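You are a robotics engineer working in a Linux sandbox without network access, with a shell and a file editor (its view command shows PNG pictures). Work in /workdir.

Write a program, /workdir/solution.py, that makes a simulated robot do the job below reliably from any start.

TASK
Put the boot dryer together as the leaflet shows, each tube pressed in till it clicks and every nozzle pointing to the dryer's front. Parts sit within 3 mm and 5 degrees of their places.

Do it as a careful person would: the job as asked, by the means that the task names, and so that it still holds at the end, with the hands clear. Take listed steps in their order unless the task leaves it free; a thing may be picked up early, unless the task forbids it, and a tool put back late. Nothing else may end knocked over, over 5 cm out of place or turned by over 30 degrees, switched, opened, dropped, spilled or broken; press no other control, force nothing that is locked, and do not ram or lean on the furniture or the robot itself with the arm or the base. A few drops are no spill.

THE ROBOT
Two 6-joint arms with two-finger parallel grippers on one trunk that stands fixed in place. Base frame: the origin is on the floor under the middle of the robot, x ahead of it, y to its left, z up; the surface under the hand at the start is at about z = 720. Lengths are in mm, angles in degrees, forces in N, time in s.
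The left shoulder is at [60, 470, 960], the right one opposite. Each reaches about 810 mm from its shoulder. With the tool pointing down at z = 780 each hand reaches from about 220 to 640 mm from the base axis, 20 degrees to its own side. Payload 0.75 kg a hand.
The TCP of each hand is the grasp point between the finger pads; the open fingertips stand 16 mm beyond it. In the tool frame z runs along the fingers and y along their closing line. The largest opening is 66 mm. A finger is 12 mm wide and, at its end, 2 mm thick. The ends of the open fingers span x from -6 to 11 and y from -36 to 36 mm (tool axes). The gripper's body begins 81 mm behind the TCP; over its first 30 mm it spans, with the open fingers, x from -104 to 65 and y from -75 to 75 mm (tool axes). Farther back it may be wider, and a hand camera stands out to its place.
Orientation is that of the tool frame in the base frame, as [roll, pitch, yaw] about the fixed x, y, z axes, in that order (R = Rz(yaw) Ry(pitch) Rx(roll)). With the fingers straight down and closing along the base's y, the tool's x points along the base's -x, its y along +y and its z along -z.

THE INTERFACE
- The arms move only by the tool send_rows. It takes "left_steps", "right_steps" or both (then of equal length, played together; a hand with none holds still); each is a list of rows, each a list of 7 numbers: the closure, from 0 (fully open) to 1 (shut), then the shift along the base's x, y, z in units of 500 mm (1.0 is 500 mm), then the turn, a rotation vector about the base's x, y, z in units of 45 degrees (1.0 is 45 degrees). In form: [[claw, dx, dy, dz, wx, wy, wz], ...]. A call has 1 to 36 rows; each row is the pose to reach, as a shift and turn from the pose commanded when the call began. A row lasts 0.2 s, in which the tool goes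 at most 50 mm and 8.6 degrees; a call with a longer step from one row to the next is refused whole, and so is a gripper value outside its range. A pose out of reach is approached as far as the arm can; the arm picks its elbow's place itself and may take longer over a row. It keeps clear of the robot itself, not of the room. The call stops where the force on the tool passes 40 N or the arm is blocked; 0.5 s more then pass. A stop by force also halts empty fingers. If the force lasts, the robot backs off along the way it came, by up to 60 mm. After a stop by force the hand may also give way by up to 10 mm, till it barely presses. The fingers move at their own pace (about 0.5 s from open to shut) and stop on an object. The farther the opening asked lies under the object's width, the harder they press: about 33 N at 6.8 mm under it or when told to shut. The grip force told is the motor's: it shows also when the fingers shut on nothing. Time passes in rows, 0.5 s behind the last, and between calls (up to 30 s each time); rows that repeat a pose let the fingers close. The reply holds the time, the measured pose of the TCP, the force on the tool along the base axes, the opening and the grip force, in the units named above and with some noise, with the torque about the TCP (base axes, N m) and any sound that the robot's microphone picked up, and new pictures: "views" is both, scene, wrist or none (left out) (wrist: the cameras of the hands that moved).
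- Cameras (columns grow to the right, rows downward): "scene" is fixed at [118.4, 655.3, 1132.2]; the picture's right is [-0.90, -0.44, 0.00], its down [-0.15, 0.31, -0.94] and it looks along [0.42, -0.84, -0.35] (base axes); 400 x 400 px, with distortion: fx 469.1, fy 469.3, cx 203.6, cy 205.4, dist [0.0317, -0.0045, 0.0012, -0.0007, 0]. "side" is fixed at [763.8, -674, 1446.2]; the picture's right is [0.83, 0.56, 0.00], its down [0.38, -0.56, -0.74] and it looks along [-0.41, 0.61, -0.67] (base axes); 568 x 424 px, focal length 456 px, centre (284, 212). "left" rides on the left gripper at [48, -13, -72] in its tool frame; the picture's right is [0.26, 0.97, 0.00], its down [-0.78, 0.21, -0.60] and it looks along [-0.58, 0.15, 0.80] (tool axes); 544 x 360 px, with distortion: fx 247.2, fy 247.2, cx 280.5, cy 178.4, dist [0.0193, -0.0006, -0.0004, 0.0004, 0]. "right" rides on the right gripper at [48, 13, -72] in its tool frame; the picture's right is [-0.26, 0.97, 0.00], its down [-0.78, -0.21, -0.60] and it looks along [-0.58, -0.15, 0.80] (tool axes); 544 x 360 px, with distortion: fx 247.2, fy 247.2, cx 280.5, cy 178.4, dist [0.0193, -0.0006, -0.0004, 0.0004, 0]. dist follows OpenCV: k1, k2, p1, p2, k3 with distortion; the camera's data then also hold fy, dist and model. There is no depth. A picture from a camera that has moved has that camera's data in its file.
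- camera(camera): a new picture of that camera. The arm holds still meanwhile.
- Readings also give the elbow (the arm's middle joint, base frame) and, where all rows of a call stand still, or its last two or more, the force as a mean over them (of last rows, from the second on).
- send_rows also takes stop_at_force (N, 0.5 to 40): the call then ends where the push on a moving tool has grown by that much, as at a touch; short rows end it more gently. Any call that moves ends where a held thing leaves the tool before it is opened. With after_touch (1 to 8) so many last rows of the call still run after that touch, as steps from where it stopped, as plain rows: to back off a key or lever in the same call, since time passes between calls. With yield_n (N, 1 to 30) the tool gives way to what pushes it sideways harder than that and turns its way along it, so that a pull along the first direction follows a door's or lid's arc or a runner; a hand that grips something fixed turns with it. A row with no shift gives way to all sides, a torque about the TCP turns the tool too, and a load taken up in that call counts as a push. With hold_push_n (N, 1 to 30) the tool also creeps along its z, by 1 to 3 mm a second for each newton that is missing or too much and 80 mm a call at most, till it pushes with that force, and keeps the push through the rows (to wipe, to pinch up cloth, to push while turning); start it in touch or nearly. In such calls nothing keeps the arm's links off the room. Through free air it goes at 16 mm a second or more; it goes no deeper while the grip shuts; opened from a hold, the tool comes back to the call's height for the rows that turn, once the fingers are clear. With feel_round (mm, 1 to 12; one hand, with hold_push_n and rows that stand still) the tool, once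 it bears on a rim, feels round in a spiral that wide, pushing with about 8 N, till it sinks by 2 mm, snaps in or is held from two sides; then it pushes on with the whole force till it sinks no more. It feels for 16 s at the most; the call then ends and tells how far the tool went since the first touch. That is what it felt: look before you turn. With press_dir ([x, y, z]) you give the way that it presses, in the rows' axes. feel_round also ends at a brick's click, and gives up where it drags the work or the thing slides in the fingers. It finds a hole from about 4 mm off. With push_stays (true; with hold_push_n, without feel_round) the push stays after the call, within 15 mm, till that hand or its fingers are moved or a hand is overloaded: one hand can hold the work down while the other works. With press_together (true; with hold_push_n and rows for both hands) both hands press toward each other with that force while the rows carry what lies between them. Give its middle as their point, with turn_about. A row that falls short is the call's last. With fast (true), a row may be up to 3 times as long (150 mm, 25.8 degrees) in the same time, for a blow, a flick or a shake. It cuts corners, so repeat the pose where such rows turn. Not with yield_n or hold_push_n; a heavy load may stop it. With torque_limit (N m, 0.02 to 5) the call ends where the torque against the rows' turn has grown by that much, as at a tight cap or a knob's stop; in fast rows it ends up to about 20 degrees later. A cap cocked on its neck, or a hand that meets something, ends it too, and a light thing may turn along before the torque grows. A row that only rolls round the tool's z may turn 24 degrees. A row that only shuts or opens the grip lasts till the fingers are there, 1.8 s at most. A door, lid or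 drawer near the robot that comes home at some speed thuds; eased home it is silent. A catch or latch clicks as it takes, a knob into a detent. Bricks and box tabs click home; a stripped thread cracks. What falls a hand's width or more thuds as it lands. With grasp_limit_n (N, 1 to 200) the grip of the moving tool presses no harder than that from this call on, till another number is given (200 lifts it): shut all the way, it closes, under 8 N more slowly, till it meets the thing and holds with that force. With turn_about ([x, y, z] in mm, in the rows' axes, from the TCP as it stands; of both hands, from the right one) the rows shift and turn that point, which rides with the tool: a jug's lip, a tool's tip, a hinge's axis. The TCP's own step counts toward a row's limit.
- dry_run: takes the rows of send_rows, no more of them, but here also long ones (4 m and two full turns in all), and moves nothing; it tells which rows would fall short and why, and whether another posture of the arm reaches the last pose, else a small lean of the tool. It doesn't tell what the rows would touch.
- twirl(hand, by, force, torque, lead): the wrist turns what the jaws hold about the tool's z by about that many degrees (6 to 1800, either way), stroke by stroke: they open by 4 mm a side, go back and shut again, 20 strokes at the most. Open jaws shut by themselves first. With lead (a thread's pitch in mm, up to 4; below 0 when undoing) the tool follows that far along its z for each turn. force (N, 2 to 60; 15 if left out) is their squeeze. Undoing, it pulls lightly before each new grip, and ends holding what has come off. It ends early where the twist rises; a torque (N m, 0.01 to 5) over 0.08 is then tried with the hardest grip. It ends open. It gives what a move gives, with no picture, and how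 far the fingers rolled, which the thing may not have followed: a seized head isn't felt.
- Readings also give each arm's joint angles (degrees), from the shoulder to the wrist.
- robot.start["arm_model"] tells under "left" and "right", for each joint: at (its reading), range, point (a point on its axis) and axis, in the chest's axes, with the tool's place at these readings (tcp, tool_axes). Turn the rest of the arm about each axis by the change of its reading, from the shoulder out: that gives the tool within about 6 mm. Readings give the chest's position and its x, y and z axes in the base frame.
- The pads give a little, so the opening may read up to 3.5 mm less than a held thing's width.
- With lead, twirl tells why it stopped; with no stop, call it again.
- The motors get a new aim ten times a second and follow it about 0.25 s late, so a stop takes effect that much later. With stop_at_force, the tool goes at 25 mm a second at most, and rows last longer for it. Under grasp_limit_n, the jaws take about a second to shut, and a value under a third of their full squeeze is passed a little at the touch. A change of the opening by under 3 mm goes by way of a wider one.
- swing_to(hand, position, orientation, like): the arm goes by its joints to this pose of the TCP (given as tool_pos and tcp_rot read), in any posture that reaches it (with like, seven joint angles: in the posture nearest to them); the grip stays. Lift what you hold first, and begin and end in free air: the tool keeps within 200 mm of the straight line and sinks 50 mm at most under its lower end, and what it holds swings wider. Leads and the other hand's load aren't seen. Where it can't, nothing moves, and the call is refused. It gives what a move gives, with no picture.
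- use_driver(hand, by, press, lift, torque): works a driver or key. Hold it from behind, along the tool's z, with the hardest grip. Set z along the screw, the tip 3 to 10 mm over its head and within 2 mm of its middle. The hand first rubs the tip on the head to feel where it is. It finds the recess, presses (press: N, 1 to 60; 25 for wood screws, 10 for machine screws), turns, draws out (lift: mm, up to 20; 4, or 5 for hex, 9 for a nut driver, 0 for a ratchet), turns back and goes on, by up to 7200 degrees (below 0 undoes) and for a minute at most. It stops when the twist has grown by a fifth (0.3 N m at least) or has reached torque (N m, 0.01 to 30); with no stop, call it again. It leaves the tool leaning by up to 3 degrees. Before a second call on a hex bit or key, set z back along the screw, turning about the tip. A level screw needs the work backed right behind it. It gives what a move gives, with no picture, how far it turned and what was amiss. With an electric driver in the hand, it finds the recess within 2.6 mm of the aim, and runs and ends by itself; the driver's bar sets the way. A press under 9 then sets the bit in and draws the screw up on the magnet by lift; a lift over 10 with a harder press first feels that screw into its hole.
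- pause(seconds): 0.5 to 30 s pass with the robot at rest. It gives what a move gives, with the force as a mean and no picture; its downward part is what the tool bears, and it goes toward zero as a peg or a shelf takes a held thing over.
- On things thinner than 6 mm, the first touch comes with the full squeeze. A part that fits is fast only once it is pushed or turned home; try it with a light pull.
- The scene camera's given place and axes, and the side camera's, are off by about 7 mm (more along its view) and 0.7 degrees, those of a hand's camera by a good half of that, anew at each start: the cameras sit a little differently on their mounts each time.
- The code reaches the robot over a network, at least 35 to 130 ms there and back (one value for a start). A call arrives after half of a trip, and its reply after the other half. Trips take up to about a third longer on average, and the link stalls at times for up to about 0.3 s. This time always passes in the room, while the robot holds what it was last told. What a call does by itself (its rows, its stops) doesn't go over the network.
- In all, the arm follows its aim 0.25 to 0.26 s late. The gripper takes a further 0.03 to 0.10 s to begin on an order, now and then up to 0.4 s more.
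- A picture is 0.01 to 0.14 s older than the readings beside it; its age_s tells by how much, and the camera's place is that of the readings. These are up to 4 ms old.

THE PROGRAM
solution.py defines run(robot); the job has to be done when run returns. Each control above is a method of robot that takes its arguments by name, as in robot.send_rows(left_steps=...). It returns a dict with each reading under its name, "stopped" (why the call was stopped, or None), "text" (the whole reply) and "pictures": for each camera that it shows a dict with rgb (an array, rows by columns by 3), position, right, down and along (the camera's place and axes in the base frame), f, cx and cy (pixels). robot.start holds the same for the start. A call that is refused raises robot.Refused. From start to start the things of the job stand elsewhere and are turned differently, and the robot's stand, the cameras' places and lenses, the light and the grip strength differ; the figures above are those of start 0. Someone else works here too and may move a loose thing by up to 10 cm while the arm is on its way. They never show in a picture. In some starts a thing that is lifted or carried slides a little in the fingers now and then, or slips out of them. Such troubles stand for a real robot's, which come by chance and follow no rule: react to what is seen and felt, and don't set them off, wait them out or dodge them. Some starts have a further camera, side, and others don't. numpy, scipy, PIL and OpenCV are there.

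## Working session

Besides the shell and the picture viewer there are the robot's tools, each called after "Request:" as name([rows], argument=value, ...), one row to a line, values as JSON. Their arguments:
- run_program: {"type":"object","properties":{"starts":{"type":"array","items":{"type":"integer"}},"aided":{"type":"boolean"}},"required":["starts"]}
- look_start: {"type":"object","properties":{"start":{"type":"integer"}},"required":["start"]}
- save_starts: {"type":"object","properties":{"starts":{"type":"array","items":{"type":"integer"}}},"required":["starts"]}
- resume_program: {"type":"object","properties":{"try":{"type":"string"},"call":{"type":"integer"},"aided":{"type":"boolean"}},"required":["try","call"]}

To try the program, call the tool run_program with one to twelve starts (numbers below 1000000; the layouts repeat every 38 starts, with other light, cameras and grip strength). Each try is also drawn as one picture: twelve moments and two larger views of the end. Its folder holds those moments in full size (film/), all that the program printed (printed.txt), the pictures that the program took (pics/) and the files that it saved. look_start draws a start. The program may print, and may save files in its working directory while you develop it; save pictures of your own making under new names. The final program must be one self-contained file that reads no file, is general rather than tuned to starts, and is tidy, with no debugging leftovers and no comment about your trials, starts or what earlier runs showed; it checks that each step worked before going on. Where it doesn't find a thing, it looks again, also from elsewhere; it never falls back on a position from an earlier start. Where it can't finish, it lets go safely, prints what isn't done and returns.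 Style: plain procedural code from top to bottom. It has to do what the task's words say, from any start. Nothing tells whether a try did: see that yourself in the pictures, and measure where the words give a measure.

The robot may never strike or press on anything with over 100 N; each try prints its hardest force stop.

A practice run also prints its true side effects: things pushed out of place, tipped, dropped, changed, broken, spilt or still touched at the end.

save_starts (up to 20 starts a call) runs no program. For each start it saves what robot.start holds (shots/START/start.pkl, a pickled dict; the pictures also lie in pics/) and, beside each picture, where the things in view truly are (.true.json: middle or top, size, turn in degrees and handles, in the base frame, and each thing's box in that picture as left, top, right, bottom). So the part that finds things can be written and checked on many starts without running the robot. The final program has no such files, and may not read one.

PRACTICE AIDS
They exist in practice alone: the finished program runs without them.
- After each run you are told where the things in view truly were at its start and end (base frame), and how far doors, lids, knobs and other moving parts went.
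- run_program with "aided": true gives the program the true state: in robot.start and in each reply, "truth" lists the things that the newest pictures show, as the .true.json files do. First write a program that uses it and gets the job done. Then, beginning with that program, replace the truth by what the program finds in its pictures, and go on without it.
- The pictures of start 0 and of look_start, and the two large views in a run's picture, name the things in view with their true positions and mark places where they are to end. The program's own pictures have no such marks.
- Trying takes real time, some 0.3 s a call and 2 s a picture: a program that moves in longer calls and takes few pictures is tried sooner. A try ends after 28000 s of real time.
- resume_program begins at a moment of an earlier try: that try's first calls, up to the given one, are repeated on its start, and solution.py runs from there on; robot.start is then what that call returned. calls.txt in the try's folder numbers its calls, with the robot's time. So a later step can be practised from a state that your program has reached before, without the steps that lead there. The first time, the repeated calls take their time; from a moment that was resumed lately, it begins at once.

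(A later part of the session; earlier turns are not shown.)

```bash
cd /workdir; cat src/c_vision.py src/d_room.py
```

```text
# ---------------------------------------------------------------- pictures and the edges in them

NEAR, FAR = 15, 5000        # the depths between which a camera shows things
EDGE_SHIFT = 1.4            # in log brightness an edge lies toward its dark side, by this many pixels times its slope


def camera_pose(picture):
    axes = np.array([picture["right"], picture["down"], picture["along"]]).T
    return frame(Rotation.from_matrix(axes).as_matrix(), picture["position"])


def make_view(picture):
    """The picture without distortion, how far each pixel sees, and the slopes of its log brightness and colour."""
    lens = np.array([[picture["f"], 0, picture["cx"]], [0, picture.get("fy", picture["f"]), picture["cy"]], [0, 0, 1]])
    rows, columns = picture["rgb"].shape[:2]
    u, v = cv2.initUndistortRectifyMap(lens, np.array(picture.get("dist", np.zeros(5)), float), None, lens,
                                       (columns, rows), cv2.CV_32FC1)
    rgb = cv2.remap(np.ascontiguousarray(picture["rgb"]), u, v, cv2.INTER_CUBIC, borderMode=cv2.BORDER_REPLICATE)
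    level = cv2.GaussianBlur(np.log(rgb.astype(np.float32) + 20), (0, 0), 0.7)
    mixed = cv2.transform(level, np.sqrt(3) * (np.eye(3) - 2 / 9))
    outside = (u < 3) | (v < 3) | (u > columns - 4) | (v > rows - 4)
    return dict(rgb=rgb, lens=lens, level=level, sight=np.where(outside, 0, FAR).astype(np.float32),
                slopes=[cv2.Scharr(mixed, -1, 1, 0) / 32, cv2.Scharr(mixed, -1, 0, 1) / 32], maps={})


def project(view, points):
    return points[..., :2] / np.maximum(points[..., 2:], 1) * np.diag(view["lens"])[:2] + view["lens"][:2, 2]


def pixel_index(view, pixels):
    rows, columns = view["sight"].shape
    return np.clip(pixels[..., 1] + 0.5, 0, rows - 1).astype(int), np.clip(pixels[..., 0] + 0.5, 0, columns - 1).astype(int)


def mask_fingers(view, hand):
    """Cuts the sight of a hand's camera short where its fingers are, slice by slice."""
    depth = np.full_like(view["sight"], FAR)
    rings = np.array([finger_rings(read_opening(hand), back) for back in range(16, -69, -4)])[:, :, -1]
    for corners in place(ARMS[hand]["mount"], np.concatenate([rings[:-1], rings[1:]], 2).reshape(-1, 8, 3)):
        cv2.fillConvexPoly(depth, cv2.convexHull(project(view, corners).round().astype(np.int32)), corners[:, 2].min())
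    view["sight"] = np.minimum(view["sight"], cv2.erode(depth, np.ones((9, 9))))


def outline(view, mesh, pose, gap=3.0):
    """Points every few pixels along a mesh's silhouette and creases; pose is in the camera's frame."""
    points, normals, edges = place(pose, mesh["points"]), mesh["normals"] @ pose[:3, :3].T, mesh["edges"]
    facing = (normals * points[mesh["faces"]].mean(1)).sum(1) < 0
    one, other = facing[edges[:, 2]], facing[edges[:, 3]]
    k = np.flatnonzero((one != other) | (mesh["sharp"] & (one | other)))
    length = norm(np.cross(unit(points[edges[k, 0]]), unit(points[edges[k, 1]])), axis=1) * view["lens"][0, 0]
    count = np.diff(np.floor(np.r_[0, np.cumsum(length / gap)])).astype(int)
    share = (np.arange(count.sum()) - np.repeat(np.cumsum(count) - count, count) + 0.5) / np.repeat(count, count)
    k = np.repeat(k, count)
    a, b = points[edges[k, 0]], points[edges[k, 1]]
    at, out = a + (b - a) * share[:, None], unit(normals[edges[k, 2]] + normals[edges[k, 3]])
    along = np.where(mesh["sharp"][k, None], b - a, np.cross(out, at))
    across = np.cross(at, along)
    across *= np.sign((across * out).sum(1))[:, None]
    return dict(at=at, along=unit(along), out=out, across=unit(across[:, :2]), rim=(one != other)[k])


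def subset(line, keep):
    return {key: values[keep] for key, values in line.items()}


def in_sight(view, points):
    return (points[..., 2] > NEAR) & (points[..., 2] < view["sight"][pixel_index(view, project(view, points))])


def hidden_by(points, mesh, pose):
    """Which of the points (camera frame) lie behind a face of the mesh."""
    corners, normals = place(pose, mesh["points"]), mesh["normals"] @ pose[:3, :3].T
    faces = corners[mesh["faces"]]
    offsets = (normals * faces.mean(1)).sum(1)
    faces, normals, offsets = faces[offsets < 0], normals[offsets < 0], offsets[offsets < 0]
    towards = unit(corners.mean(0))
    cone = (unit(corners) @ towards).min()
    near = np.flatnonzero(unit(points) @ towards > (cone - 1e-3 if cone > 0 else -1))
    rays = unit(points[near]).astype(np.float32)
    through = np.ones((len(near), len(faces)), bool)
    for side in range(4):
        through &= rays @ np.cross(faces[:, side - 1], faces[:, side]).T.astype(np.float32) <= 0
    ray, face = np.nonzero(through)
    depth = offsets[face] / np.minimum((rays[ray] * normals[face]).sum(1), -1e-6)
    hidden = np.zeros(len(points), bool)
    hidden[near[ray[depth < norm(points[near[ray]], axis=1) - 1.5]]] = True
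    return hidden


def in_picture(view, kind, pose):
    """Whether any of a thing, with this pose in the camera's frame, may lie within the picture's bounds."""
    points = place(pose, MESH[kind]["points"]) @ view["lens"].T
    bounds = np.array(view["sight"].shape[::-1]) * points[:, 2:]
    return (points[:, :2] > 0).any(0).all() and (points[:, :2] < bounds).any(0).all() and points[:, 2].max() > NEAR


def seen_outlines(view, shapes, others=()):
    """The parts of the outlines of shapes, (kind, pose in the camera's frame), that nothing hides."""
    lines = [outline(view, MESH[kind], pose) for kind, pose in shapes]
    lines = [subset(line, in_sight(view, line["at"])) for line in lines]
    points = np.vstack([line["at"] + 0.4 * line["out"] for line in lines])
    hidden = np.zeros(len(points), bool)
    for kind, pose in [*shapes, *others]:
        if in_picture(view, kind, pose):
            hidden |= hidden_by(points, MESH[kind], pose)
    parts = np.split(hidden, np.cumsum([len(line["at"]) for line in lines])[:-1])
    return [subset(line, ~part) for line, part in zip(lines, parts)]


def slope_products(slope_u, slope_v):
    return [np.einsum("...k,...k", a, b) for a, b in ((slope_u, slope_u), (slope_u, slope_v), (slope_v, slope_v))]


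def edge_strength(products, u, v):
    """How clearly an edge runs square to the direction (u, v)."""
    uu, uv, vv = products
    square = u * u * uu + 2 * u * v * uv + v * v * vv
    return np.maximum(np.sqrt(np.abs(square)) - 1.5 * np.sqrt(np.abs(uu + vv - square)), 0)


def match_edges(view, line, reach):
    """For each outline point: how many pixels farther out the likeliest edge lies, and how likely it is."""
    if not len(line["at"]):
        return np.zeros(0), np.zeros(0)
    steps = np.arange(-np.ceil(2.5 * max(reach, 1)), np.ceil(2.5 * max(reach, 1)) + 0.1, 0.5)
    pixels = (project(view, line["at"])[:, None] + line["across"][:, None] * steps[:, None]).astype(np.float32)
    slopes = [cv2.remap(slope, pixels, None, cv2.INTER_LINEAR) for slope in view["slopes"]]
    strength = edge_strength(slope_products(*slopes), *line["across"].T[..., None])
    before, here, after = strength[:, :-2], strength[:, 1:-1], strength[:, 2:]
    peak = (here >= before) & (here > after) & (line["at"][:, 2:] < view["sight"][pixel_index(view, pixels[:, 1:-1])])
    offset = np.where(peak, steps[1:-1] + 0.25 * (before - after) / np.minimum(before - 2 * here + after, -1e-9), 0)
    weight = peak * here ** 2 / (here ** 2 + 0.02 ** 2) * np.exp(-0.5 * (offset / reach) ** 2)
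    best = np.arange(len(weight)), weight.argmax(1)
    brighter = sum(slope[:, 1:-1][best].mean(1) * across for slope, across in zip(slopes, line["across"].T))
    return offset[best] + EDGE_SHIFT * brighter, weight[best]


def edge_maps(view, blur):
    """For eight directions, how near a pixel is to such an edge, less the clutter round it."""
    if blur not in view["maps"]:
        maps, products, free = [], slope_products(*view["slopes"]), view["sight"] == FAR
        for angle in np.arange(8) * 22.5:
            strength = edge_strength(products, *about_z(angle)[:2, 0].tolist()) * free
            near = cv2.dilate(strength ** 2 / (strength ** 2 + 0.03 ** 2), np.ones((2 * blur - 1, 2 * blur - 1)))
            clutter = cv2.blur(cv2.blur(near, (14 * blur + 1,) * 2), (14 * blur + 1,) * 2)
            maps.append((cv2.GaussianBlur(near, (0, 0), blur) - clutter) * free)
        view["maps"][blur] = np.array(maps)
    return view["maps"][blur]


def edge_scores(view, points, along, blur):
    """How well each of many guesses at an outline (guesses, points, 3; camera frame) lies on edges."""
    (x, y, z), (dx, dy, dz) = (np.moveaxis(vectors.astype(np.float32), -1, 0) for vectors in (points, along))
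    direction = np.rint(np.arctan2(z * dx - x * dz, y * dz - z * dy) * (8 / np.pi)).astype(int) & 7
    return (edge_maps(view, blur)[(direction, *pixel_index(view, project(view, points)))] * (z > NEAR)).sum(-1)


def pixel_motion(view, line, pose):
    """How far each outline point moves outward in the picture with a twist of pose in its own frame."""
    at, across = line["at"], line["across"]
    gain = np.c_[across, -(across * at[:, :2]).sum(1) / at[:, 2]] * view["lens"][0, 0] / at[:, 2:]
    return np.c_[gain @ pose[:3, :3], np.radians(np.cross(at - pose[:3, 3], gain)) @ pose[:3, :3]]


def likeliest_twist(view, line, pose, doubt):
    """Of many twists of pose drawn from its uncertainty, the one that lays the outline best on edges.

    Each round draws more narrowly round the best twists of the round before.
    """
    if len(line["at"]) < 10:
        return np.zeros(6)
    line, random = subset(line, slice(None, None, len(line["at"]) // 200 + 1)), np.random.default_rng(0)
    rounds = [(5000, 1.2, 5), (2500, 0.3, 3), (2500, 0.15, 2)] if blur_in_pixels(view, line, pose, doubt) > 8 else [(2500, 1.2, 2)]
    best = np.zeros((1, 6))
    for count, width, blur in rounds:
        draws = best[np.arange(count) % len(best)] + width * random.normal(size=(count, 6)) * np.linspace(0, 1.5, count)[:, None] ** 0.4
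        twists = draws @ np.linalg.cholesky(doubt).T
        turns = (pose[:3, :3] @ turn(twists[:, 3:]) @ pose[:3, :3].T).transpose(0, 2, 1)
        points = (line["at"] - pose[:3, 3]) @ turns + place(pose, twists[:, :3])[:, None]
        best = draws[np.argsort(0.3 * (draws ** 2).sum(1) - edge_scores(view, points, line["along"] @ turns, blur))[:20]]
    return np.linalg.cholesky(doubt) @ best[0]


def blur_in_pixels(view, line, pose, doubt):
    motion = pixel_motion(view, line, pose)
    return np.sqrt(((motion @ doubt) * motion).sum(1).mean()) if len(motion) else 0.0


def gather(lines):
    return {key: np.concatenate([line[key] for line in lines]) for key in lines[0]}


# ---------------------------------------------------------------- fitting the models to a picture

EDGE_WEIGHT = 0.3       # what one matched edge point tells, in 1 / pixel ** 2
FAIR_MATCH = 0.42       # the share of a thing's outline that lies on edges if the thing is really there
POSE_NOISE = spread(0.4, 0.4, 0.4, 0.12, 0.12, 0.12)        # what the calibration can't explain
DRIFT = spread(0.12, 0.12, 0.06, 0.03, 0.03, 0.06)          # how far a thing may shift between two pictures


def calibrate_mount(hand, view):
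    """Finds where the camera sits on the hand from the edges of the open fingers."""
    mesh = join([loft(rings) for rings in finger_rings(read_opening(hand), -40)])
    given = ARMS[hand]["mount"]

    def silhouette(pose):
        line = outline(view, mesh, pose)
        return subset(line, line["rim"] & in_sight(view, line["at"]))

    line = silhouette(given)
    shifts = grid(np.arange(-8, 8.1), np.arange(-8, 8.1), np.arange(-16, 16.1, 1.5))
    pixels, grey = project(view, line["at"] + shifts[:, None]), view["level"].mean(2)
    inside, outside = (grey[pixel_index(view, pixels + step * line["across"])] for step in (-2.5, 2.5))
    mount = shifted(given, shifts[np.clip(outside - inside, -0.5, 0.5).sum(1).argmax()])
    prior = inv(spread(4, 4, 4, 0.3, 0.3, 0.3))
    for reach in (4, 3, 2, 1.5, 1, 1):
        line = silhouette(mount)
        offset, weight = match_edges(view, line, reach)
        motion, off = pixel_motion(view, line, mount), untwist(inv(given) @ mount)
        weighted = motion.T * weight * EDGE_WEIGHT
        mount = mount @ twist(np.linalg.solve(weighted @ motion + prior, weighted @ offset - prior @ off))
    return mount, weight.mean()


def calibration_gain(hand):
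    """How the tool's pose, in its own frame, changes with each number of the calibration."""
    error, tool = ARMS[hand]["error"], true_tool(hand)
    columns = []
    for k in range(len(error)):
        error[k] += 0.01
        columns.append(untwist(inv(tool) @ true_tool(hand)) / 0.01)
        error[k] -= 0.01
    return np.array(columns).T


def fit_view(view, tool, tool_doubt, things):
    """Fits the tool's pose and the things' poses to the picture together, each held by its uncertainty.

    Returns the twists found (the tool's first) and their covariance. For the tool and for each thing it
    also returns how well the outlines that move with it match, and how many points of them are in sight.
    """
    mount = view["mount"]
    doubts = [tool_doubt] + [thing["doubt"] for thing in things]
    moves = np.array([[thing is not view["holds"] for thing in things]]
                     + [[other is thing or (thing["kind"] == "base" and other["state"] == "fast") for other in things]
                        for thing in things])
    twists = np.zeros((len(doubts), 6))

    def lay_out():
        poses = [mount]
        for thing, six in zip(things, twists[1:]):
            pose = mount @ thing["grip"] if thing is view["holds"] else mount @ inv(tool @ twist(twists[0])) @ thing["pose"]
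            poses.append((poses[2] @ inv(things[1]["pose"]) @ thing["pose"] if thing["state"] == "fast" else pose) @ twist(six))
        lines = seen_outlines(view, [(thing["kind"], pose) for thing, pose in zip(things, poses[1:])])
        return poses, gather(lines), np.repeat(moves, [len(line["at"]) for line in lines], axis=1)

    poses, line, moved_by = lay_out()
    blurs = np.array([blur_in_pixels(view, subset(line, own), pose, doubt) for own, pose, doubt in zip(moved_by, poses, doubts)])
    steady = subset(line, moved_by[0] & ~moved_by[1:][blurs[1:] > 4].any(0))
    for k in np.flatnonzero(blurs > 3):
        found = likeliest_twist(view, subset(line, moved_by[k]) if k else steady, poses[k], doubts[k])
        twists[k] = found if k else untwist(inv(twist(found)))
        poses, line, moved_by = lay_out()
    prior = block_diag(*inv(doubts))
    for reach in (5, 4, 3, 2.5, 2, 1.5, 1.2, 1)[0 if blurs.max() > 3 else 3:]:
        poses, line, moved_by = lay_out()
        offset, weight = match_edges(view, line, reach)
        motion = np.hstack([pixel_motion(view, line, pose) * own[:, None] for pose, own in zip(poses, moved_by)])
        motion[:, :6] *= -1
        weighted = motion.T * weight * EDGE_WEIGHT
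        known = prior + weighted @ motion
        twists += np.linalg.solve(known, weighted @ offset - prior @ twists.ravel()).reshape(-1, 6)
    return twists, inv(known), moved_by @ weight / np.maximum(moved_by.sum(1), 1), moved_by.sum(1)


def hand_view(hand, picture):
    view = make_view(picture)
    mask_fingers(view, hand)
    view.update(hand=hand, mount=ARMS[hand]["mount"], holds=ARMS[hand]["holds"])
    return view


def known_things(hand=None):
    """The things whose places are known, with what this hand holds."""
    states = ["loose"] + ["fast"] * (THINGS[1]["state"] != "lost")
    return [thing for thing in THINGS if thing["state"] in states or (hand and thing is ARMS[hand]["holds"])]


def set_pose(thing, pose):
    """Gives a thing a new pose; the base takes along what is fast on it."""
    for part in THINGS:
        if thing["kind"] == "base" and part["state"] == "fast":
            part["pose"] = pose @ inv(thing["pose"]) @ part["pose"]
    thing["pose"] = pose


def learn_from(view):
    """Improves the hand's calibration and the poses of the things in sight, and notes how they match."""
    hand = view["hand"]
    arm, gain, things = ARMS[hand], calibration_gain(hand), known_things(hand)
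    tool, tool_doubt = true_tool(hand), gain @ arm["doubt"] @ gain.T + POSE_NOISE
    twists, doubt, matches, counts = fit_view(view, tool, tool_doubt, things)
    view["sure"] = matches[0] > FAIR_MATCH or not counts[0]
    view["tool"] = tool @ twist(twists[0] * view["sure"])
    view["camera"] = view["mount"] @ inv(view["tool"])
    if view["sure"]:
        kalman = arm["doubt"] @ gain.T @ inv(tool_doubt)
        arm["error"] = arm["error"] + kalman @ twists[0]
        arm["looks"] += 1
        arm["doubt"] = arm["doubt"] - kalman @ (tool_doubt - doubt[:6, :6]) @ kalman.T + ARM_DOUBT * 0.2 ** arm["looks"]
    for k, thing in enumerate(things, 1):
        thing["match"], thing["count"] = matches[k], counts[k]
        if thing["kind"] != "board" and matches[k] > FAIR_MATCH:
            thing["doubt"] = doubt[6 * k:6 * k + 6, 6 * k:6 * k + 6] + DRIFT
            if thing is arm["holds"]:
                thing["grip"] = thing["grip"] @ twist(twists[k])
            else:
                set_pose(thing, thing["pose"] @ twist(twists[k]))
    return view


def look(hand):
    """Takes a picture with the hand's camera and learns from it; the first ones, far off the guess, are fitted twice."""
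    view = learn_from(hand_view(hand, note(NOW["robot"].camera(camera=hand))["pictures"][hand]))
    return learn_from(view) if ARMS[hand]["looks"] < 4 else view


def refit(view, thing, **guess):
    """Fits a thing to the picture anew from another guess, and keeps that fit if it matches better."""
    match, before = thing["match"], [(state, dict(state)) for state in (view, ARMS[view["hand"]], *THINGS)]
    thing.update(guess)
    learn_from(view)
    if thing["match"] < match + 0.04:
        for state, kept in before:
            state.update(kept)

# ---------------------------------------------------------------- keeping clear of things

TIGHT, ROOMY = 8, 22        # a narrow gap between the hand and a thing, and a comfortable one


def post(low, high, radius, middle=(0, 0), half=(0, 0)):
    """An upright solid, as its pose, half sizes and radius: a box whose sides are swollen by the radius."""
    return frame(at=(*middle, (low + high) / 2)), np.array([*half, (high - low) / 2]), radius


def horn_solid(one, other):
    along, thick = other[0] - one[0], norm(one[1])
    axes = np.array([np.cross((0, 1, 0), unit(along)), (0, 1, 0), unit(along)]).T
    return frame(axes, one[0] + along / 2), np.array([0, other[2, 1] - thick, norm(along) / 2 + 2]), thick


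SOLIDS = {kind: [post(0, length, RADIUS)] for kind, length in TUBE_LENGTH.items()}
SOLIDS.update({kind: [post(0, 32, RADIUS)] + [horn_solid(*SECTIONS[kind][[a, b]]) for a, b in ((2, 6), (6, 9), (9, 12))]
               for kind in NOZZLE_BEND})
SOLIDS["base"] = [post(0, BASE_TOP, 7, half=np.subtract(BASE_HALF, 7))]
SOLIDS["base"] += [post(0, SOCKET_TOP, 21, at) for pair in SOCKETS.values() for at in pair]
SOLIDS["board"] = [post(-200, -MAT_OVER_TABLE, 0, half=(900, 1200)), post(-200, 0, 0, MAT_MIDDLE, MAT_HALF)]
SOLIDS["board"] += [post(-20, HOLDER_TOP, 0, at, (HOLDER_HALF, HOLDER_HALF)) for at in HOLDERS]
SOLIDS["board"] += [post(-20, 20, 11, at) for at in PEGS]
LEAFLET = frame(about_y(36), (128, 0, 0)) @ frame(at=(50, 0, 160)), np.array([50, 330, 162]), 0
PALM = np.array([[(-32, 30), (-76, 76), (-105, -80)],       # in the tool's frame: the fingers' rail,
                 [(-22, 22), (45, 74), (-74, -73)], [(-22, 22), (-74, -45), (-74, -73)],        # its two ends,
                 [(42, 66), (-24, 24), (-94, -71)],         # the camera
                 [(-118, -30), (-24, 24), (-140, -93)]])    # and the bracket opposite
PALM_BALLS = np.vstack([grid(*[np.linspace(a, b, (b - a + 63) // 32 - (b - a < 2)) for a, b in box], [0]) for box in PALM])
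ROBOT = [post(773, 833, 0, half=(175, 615))] + [post(833, 1000, 95, shoulder(hand)[:2]) for hand in SIDE]


def solids_of(thing):
    return [(thing["pose"] @ pose, half, radius) for pose, half, radius in SOLIDS[thing["kind"]]]


def room_solids(without=None):
    solids = [LEAFLET] + [(NOW["stand"] @ pose, half, radius) for pose, half, radius in ROBOT]
    standing = THINGS[:2] + [part for part in THINGS[2:] if part["state"] in ("loose", "fast") and part is not without]
    return solids + [solid for thing in standing for solid in solids_of(thing)]


def solid_gap(points, half, radius):
    """The distance of points, in a solid's frame, from that solid; below zero inside it."""
    x, y, z = np.moveaxis(np.abs(points) - half, -1, 0)
    side = np.sqrt(np.maximum(x, 0) ** 2 + np.maximum(y, 0) ** 2) + np.minimum(np.maximum(x, y), 0) - radius
    return np.sqrt(np.maximum(side, 0) ** 2 + np.maximum(z, 0) ** 2) + np.minimum(np.maximum(side, z), 0)


def gaps(poses, balls, solids, enough=40.0):
    """For each pose of a body made of balls (x, y, z, radius), its least gap to the solids."""
    middle = balls[:, :3].mean(0, keepdims=True)
    size = (norm(balls[:, :3] - middle, axis=1) + balls[:, 3]).max()
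    least = np.full(len(poses), enough)
    for pose, half, radius in solids:
        inside = inv(pose) @ poses
        near = solid_gap(place(inside, middle)[:, 0], half, radius) - size < least
        least[near] = np.minimum(least[near], (solid_gap(place(inside[near], balls[:, :3]), half, radius) - balls[:, 3]).min(1))
    return least


def finger_balls(opening):
    """The fingers' edges; their tips may come nearer to things than the rest of the hand."""
    corners = np.vstack([rings[-1] for back in (16, 5, -8, -24, -40, -56) for rings in finger_rings(opening, back)])
    return np.c_[corners, np.interp(corners[:, 2], (-40, 0), (-3, -TIGHT))]


def part_balls(kind, pose=np.eye(4), above=0):
    sections = SECTIONS[kind][SECTIONS[kind][:, 0, 2] > above]
    return np.c_[place(pose, sections[:, 0]), sections[:, 2, 1]]


def clearance(hand, q, solids, opening=66, load=None):
    """For each set of joint readings, the least gap of the arm and its load to the solids and to itself."""
    forearm, tool = arm_foot(hand) @ chain(hand, q + ARMS[hand]["error"][:6])[1], true_tool(hand, q)
    balls = [PALM_BALLS, finger_balls(opening)] + ([part_balls(load["kind"], load["grip"])] if load else [])
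    return np.min([gaps(tool, np.vstack(balls + [grid([0], [0], (-135, -165, -200), [40])]), solids),
                   gaps(forearm, grid([0], [0], np.linspace(0, 270, 9), [40]), solids),
                   gaps(inv(forearm) @ tool, np.vstack(balls), [post(0, FOREARM - 30, 25)])], axis=0)
```

```bash
cd /workdir; cat src/e_motion.py src/f_plan.py
```

```text
# ---------------------------------------------------------------- moving

PARKED = np.array([0.0, -35, 110, 0, 90, 0])
LIFTS = np.array([(0, -up, fold * up, 0, 0, 0) for up in (0, 6, 12, 20, 30, 45) for fold in (0, 0.5, 1) if up or not fold])
HIGH = 230          # a hand at this height passes over all loose parts, wherever they stand


def send(hand, rows, **options):
    rows = [[ARMS[hand]["claw"], *(row[:3] / 500).tolist(), *(row[3:] / 45).tolist()] for row in rows]
    return note(NOW["robot"].send_rows(**{hand + "_steps": rows}, **options))


def set_claw(hand, claw):
    ARMS[hand]["claw"] = float(claw)
    send(hand, [np.zeros(6)] * 3)


def shortened(rows):
    """The rows, with any step that a row may not take cut down to what it may."""
    done = [np.zeros(6)]
    for row in rows:
        step = row - done[-1]
        done.append(done[-1] + step / max(1, norm(step[:3]) / 48, norm(step[3:]) / 8.2))
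    return done[1:]


def follow(hand, corners, pace=1.0):
    """Leads the joints through these readings, aiming each ahead by the band in which friction holds it.

    Returns whether the arm went all the way.
    """
    arm, path = ARMS[hand], []
    for a, b in zip([read_joints(hand), *corners], corners):
        probes = chain(hand, np.linspace(a, b, 5))[3]
        steps = 4 * np.array([difference(*pair) for pair in zip(probes[1:], probes)])
        size = max(norm(steps[:, :3], axis=1).max() / 30, norm(steps[:, 3:], axis=1).max() / 6, np.abs(b - a).max() / 9)
        path += list(np.linspace(a, b, int(size / pace) + 2)[1:])
    for first in range(0, len(path), 34):
        start, slack, rows = read_tool(hand), arm["slack"], []
        q = begun = read_joints(hand)
        behind = jacobian(hand, q) @ slack
        for step in path[first:first + 34]:
            band = dead_band(hand, step)
            slack = np.clip(slack + 10 * (step - q), -band, band)
            q = step
            rows.append(difference(chain(hand, q)[3], start) + jacobian(hand, q) @ slack - behind)
        reply = send(hand, shortened(rows + rows[-1:]))
        stuck = np.abs(read_joints(hand) - begun) < 0.1
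        arm["slack"] = np.clip(slack + stuck * (q - read_joints(hand)), -band, band)
        if reply["stopped"]:
            return False
    return True


def go_straight(hand, goal, pace=1.0):
    """Leads the tool along a straight line; returns False where the arm can't do that or is stopped."""
    start = true_tool(hand)
    way = difference(goal, start)
    shares = np.linspace(0, 1, int(max(norm(way[:3]) / 12, norm(way[3:]) / 4)) + 2)
    path = true_posture(hand, np.array([moved(start, way * share) for share in shares]))
    if joint_room(path).min() < min(joint_room(path[0]), 0) - 3 or np.abs(np.diff(path, axis=0)).max() > 50:
        return False
    return follow(hand, path[1:], pace)


def settle(hand, goal, within):
    """Goes straight to a pose of the tool and corrects till it is there; returns whether it came near."""
    for _ in range(4):
        off = difference(goal, true_tool(hand))
        if max(norm(off[:3]), norm(off[3:])) < within:
            break
        if not go_straight(hand, goal, 0.6):
            return False
    return norm(difference(goal, true_tool(hand))[:3]) < within + 4


def way_cost(hand, a, b, solids, least):
    """The length of the joints' straight way from a to b, the more the nearer it passes to things."""
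    length = (np.abs(b - a) * (1, 1, 0.8, 0.3, 0.45, 0.2)).max()
    gap = clearance(hand, np.linspace(a, b, int(length / 1.2) + 2), solids, read_opening(hand), ARMS[hand]["holds"])
    return np.inf if gap.min() < least else length * (1 + 30 * ((1 - gap / 40) ** 3).mean())


def way_over(hand, start, end, solids, least):
    """Two sets of joint readings that lead up, across and down from the start to the end, or None."""
    low_way = ARMS[hand]["holds"] or norm(difference(true_tool(hand, end), true_tool(hand, start))[:3]) < 60
    choices = []
    for q in (start, end):
        vias = [via for via in q + LIFTS if joint_room(via) >= min(0, joint_room(q))]
        choices.append([(way_cost(hand, q, via, solids, least) + (0 if low_way else max(HIGH - true_tool(hand, via)[2, 3], 0)), via)
                        for via in vias])
    best, way = np.inf, None
    for cost, a, b in sorted(((up + down, a, b) for up, a in choices[0] for down, b in choices[1]), key=lambda pair: pair[0]):
        if cost + abs(b[0] - a[0]) < best:
            cost += way_cost(hand, a, b, solids, least)
            if cost < best:
                best, way = cost, [a, b]
    return way


def roomier(hand, q, solids, least):
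    """Of the postures near these joint readings and in straight reach of them, the one with most room round it."""
    tries = q + np.random.default_rng(0).normal(size=(200, 6)) * (4, 4, 6, 6, 6, 6)
    room = clearance(hand, tries, solids, read_opening(hand), ARMS[hand]["holds"]) + true_tool(hand, tries)[:, 2, 3] / 20
    return next((via for via in tries[np.argsort(-room)]
                 if joint_room(via) > 0 and np.isfinite(way_cost(hand, q, via, solids, least))), q)


def clear_way(hand, end):
    """Joint readings that lead to over the end without touching anything, and those that lead down to it; or None."""
    heads, tails, solids = [read_joints(hand)], [end], room_solids()
    least = min(TIGHT, clearance(hand, np.array(heads + tails), solids, read_opening(hand), ARMS[hand]["holds"]).min() - 2)
    for _ in range(5):
        way = way_over(hand, heads[-1], tails[-1], solids, least)
        if way:
            return heads[1:] + way, tails[::-1]
        for corners in (heads, tails):
            corners.append(roomier(hand, corners[-1], solids, least))
    return None


def park(hand):
    if np.abs(read_joints(hand) - PARKED).max() < 5:
        return True
    way = clear_way(hand, PARKED)
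    return way is not None and follow(hand, way[0] + way[1])


def travel(hand, goal):
    """Parks the other arm and brings the tool round everything to a pose; returns whether it got there."""
    end = true_posture(hand, goal)
    way = clear_way(hand, end) if joint_room(end) > -1 else None
    if way is None or not park(other_hand(hand)) or not follow(hand, way[0]):
        return False
    if np.abs(way[0][-1] - end).max() > 1:
        look(hand)
    end = true_posture(hand, goal)
    return joint_room(end) > -3 and follow(hand, way[1][:-1] + [end])

# ---------------------------------------------------------------- choosing how to take a part and where to set it

YAWS = np.arange(0, 360, 10)
STAND_OFF, RAISE = 65, 50           # how far the hand backs off a part, and lifts it out of its seat
REGRIP, TURN = 5, 3                 # the costs of taking a part anew: from a spare seat, and to turn it on its tube


def pointing(azimuth, tilt, at, depth=6):
    """The tool's pose with a point between its pads and its fingers tilted from straight down toward an azimuth."""
    return frame(about_z(azimuth) @ about_y(180 - tilt), at) @ frame(at=(-3, 0, -depth))


def finger_gap(points, opening):
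    """The distance of points in the tool's frame from the fingers, apart from their pads."""
    x, y, z = np.moveaxis(points, -1, 0)
    y = np.abs(y) - opening / 2
    return np.max([np.abs(x + 1) - np.interp(z, (-40, 16), (27, 9)), np.interp(z, (-72, -40, 16), (6.5, 4.6, 0)) - y,
                   y - np.interp(z, (-40, 16), (27, 2)), 5 * (z + 8)], axis=0)


def grips_on(kind):
    """Poses of the tool in a part's frame (styles, azimuths, 4, 4) and what speaks against each.

    A good grip is low, touches the part with the pads alone, and lets the camera see its foot.
    """
    heights, depths = (np.arange(36, TUBE_LENGTH[kind] - 10, 14), [6]) if kind in TUBE_LENGTH else ((24.5, 28), (6, 10))
    styles = grid(heights, np.arange(0, 91, 10), depths)
    tools = np.vstack([pointing(YAWS, tilt, height * UP, depth) for height, tilt, depth in styles])
    skin = place(inv(tools), np.vstack([ring(section) for section in SECTIONS[kind]]))
    palm = np.min([solid_gap(skin - box.mean(1), np.ptp(box, axis=1) / 2, 0).min(1) for box in PALM], axis=0)
    fingers = np.minimum(finger_gap(skin, 2 * RADIUS), finger_gap(skin, 66) - 1).min(1)
    sight = gaps(tools, np.linspace((48, 0, -72, 0), (24, 0, -30, 0), 5), SOLIDS[kind])
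    lens = norm(skin - (48, 0, -72), axis=-1).min(1)
    cost = np.where((palm < 4) | (fingers < 0) | (lens < 19), np.inf, 2 * np.maximum(1 - palm / 14, 0) + np.maximum(1 - fingers / 1.5, 0))
    cost += np.clip(2 - sight / 5, 0, 5) + np.clip((place(inv(tools), [-4 * UP])[:, 0, 0] - 30) / 20, 0, 1.5)
    cost += np.maximum(5 - lens / 5, 0)
    cost = cost.reshape(len(styles), -1) + styles[:, :1] / 60 + (styles[:, 2:] - 6) / 10
    usable = np.isfinite(cost).any(1)
    return tools.reshape(len(styles), -1, 4, 4)[usable], cost[usable]


GRIPS = {kind: grips_on(kind) for kind in SECTIONS}


def last_resort(room, least, enough):
    """A cost that rises steeply where there is less than enough room, and is endless under the least."""
    return np.where(room < least, np.inf, 12 * np.maximum(enough - room, 0) / (enough - least))


def pose_costs(hand, tools, solids, opening=66, load=None):
    """What speaks against each pose of the tool: joints near their limits and things near the hand."""
    q = true_posture(hand, tools)
    room = np.minimum(q - JOINT_LOW, JOINT_HIGH - q)
    cost = 3 * (np.maximum(1 - room / (15, 12, 40, 25, 28, 25), 0) ** 2).sum(1) + last_resort(room.min(1), 0.5, 5)
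    reached = np.isfinite(cost)
    gap = clearance(hand, q[reached], solids, opening, load)
    cost[reached] += 3 * np.maximum(1 - gap / ROOMY, 0) ** 2 + last_resort(gap, 3, TIGHT)
    return cost


def work_costs(hand, tools, solids):
    """What speaks against taking or leaving a part at each pose, with the ways in from behind and from above."""
    flat = tools.reshape(-1, 4, 4)
    cost = pose_costs(hand, flat, solids)
    for way, opening in ((backed(flat, STAND_OFF), 66), (shifted(flat, RAISE * UP), 2 * RADIUS), (backed(flat, STAND_OFF / 2), 66)):
        fine = np.isfinite(cost)
        cost[fine] += 0.4 * pose_costs(hand, way[fine], solids, opening)
    return cost.reshape(tools.shape[:-2])


def grip_costs(kind, pose, solids):
    return np.array([work_costs(hand, pose @ GRIPS[kind][0], solids) for hand in SIDE])


def seat_pose(seat):
    """Where a part's foot is when it sits there. A seat is the thing it is on, a point on that, and its depth."""
    return frame(about_z(heading(THINGS[1]["pose"][:3, 0])), place(seat["on"]["pose"], seat["at"]))


def offset_from(seat, pose):
    return place(inv(seat_pose(seat)), pose[:3, 3])


def yaw_in(seat, pose):
    return heading((inv(seat_pose(seat)) @ pose)[:3, 0])


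def sits_in(seat, pose):
    """Whether a part with this pose has its foot in the seat, home or not."""
    x, y, z = offset_from(seat, pose)
    return np.hypot(x, y) < 8 and -8 < z < seat["depth"] - 3 and lean(pose) < 15


def spare_seats(kind):
    """Where a part can be set down to be taken anew: tubes in front of the base, nozzles in holders or front sockets."""
    if kind in TUBE_LENGTH:
        return [dict(on=THINGS[0], at=(-135, y, 0), depth=0, clicks=False) for y in (-120, -60, 0, 60, 120)]
    return ([dict(on=THINGS[0], at=(*at, 2), depth=HOLDER_TOP - 2, clicks=False) for at in HOLDERS]
            + [dict(on=THINGS[1], at=(*at, SOCKET_TOP - SPIGOT), depth=SPIGOT, clicks=False) for at in SOCKETS["short"]])


def turned_poses(seat):
    return seat_pose(seat) @ frame(about_z(YAWS))


def seat_costs(part, seat):
    """What speaks against holding the part in a seat (yaws, hands, styles, azimuths)."""
    kind, solids = part["kind"], room_solids(part)
    free = gaps(turned_poses(seat), part_balls(kind, above=44), solids) > 4
    table = grip_costs(kind, seat_pose(seat), solids) if free.any() else np.zeros((2, *GRIPS[kind][1].shape))
    return np.array([np.roll(table, -k, -1) + (0 if free[k] else np.inf) for k in range(len(YAWS))])


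def finishing_costs(part, seats):
    """What it costs to finish a part at the first seat, where it may be turned but is never lifted out again.

    Returns that for the part left in each seat at each yaw, held there in each grip, and carried in each grip.
    """
    kind, tables = part["kind"], np.array([seat_costs(part, seat) for seat in seats])
    standing = np.full(tables.shape[:2], np.inf)
    standing[0, :len(YAWS) if kind in TUBE_LENGTH else 1] = 0
    for _ in range(4):
        turning = tables[0] + standing[0, :, None, None, None] + GRIPS[kind][1]
        for _ in range(len(YAWS) // 2):
            turning = np.minimum(turning, np.minimum(np.roll(turning, 1, 0), np.roll(turning, -1, 0)) + 0.1 + 0.1 * tables[0])
        standing[0] = np.minimum(standing[0], (tables[0] + turning).min((1, 2, 3)) + TURN)
    for _ in range(3):
        carried = (tables + standing[..., None, None, None]).min((0, 1)) + GRIPS[kind][1]
        standing[1:] = np.minimum(standing[1:], (tables[1:] + carried).min((2, 3, 4)) + REGRIP)
    return standing + np.where(np.isfinite(tables).any((2, 3, 4)), 0, np.inf), turning, carried


def plan_move(part, goal):
    """The cheapest first grip on the way to the goal, with the seats where the part may be set down next."""
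    kind, in_place = part["kind"], sits_in(goal, part["pose"])
    taking = grip_costs(kind, part["pose"], room_solids(part))
    taking += np.random.default_rng(part["failures"]).random(taking.shape) * min(part["failures"], 3)
    for seats in ([goal], [goal] + spare_seats(kind)):
        standing, turning, carried = finishing_costs(part, seats)
        total = taking + (turning[round(yaw_in(goal, part["pose"]) / 10)] if in_place else carried)
        if in_place or total.min() < REGRIP + 3:
            break
    hand, style, azimuth = np.unravel_index(total.argmin(), total.shape)
    return dict(cost=total.min(), part=part, hand=list(SIDE)[hand], tool=GRIPS[kind][0][style, azimuth],
                seats=seats, standing=standing, in_place=in_place)


def held_costs(plan):
    """What speaks against each seat and yaw for the part as it now lies in the hand."""
    tools = np.array([turned_poses(seat) for seat in plan["seats"]]) @ inv(plan["part"]["grip"])
    return work_costs(plan["hand"], tools, room_solids())


def choose_seat(plan):
    """The numbers of the seat and of the yaw that suit the held part best, or None."""
    cost = plan["standing"] + held_costs(plan)
    return np.unravel_index(cost.argmin(), cost.shape) if np.isfinite(cost.min()) else None


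def choose_turn(plan, yaw):
    """The yaw to which a part that is held in its goal at this yaw is best turned."""
    steps = (round(yaw / 10) + np.outer((1, -1), np.arange(len(YAWS) // 2))) % len(YAWS)
    table = np.minimum(held_costs(plan)[0][steps], [20] + [np.inf] * (steps.shape[1] - 1))
    return YAWS[steps.flat[(np.cumsum(0.1 + 0.1 * table, 1) + table + plan["standing"][0][steps]).argmin()]]
```

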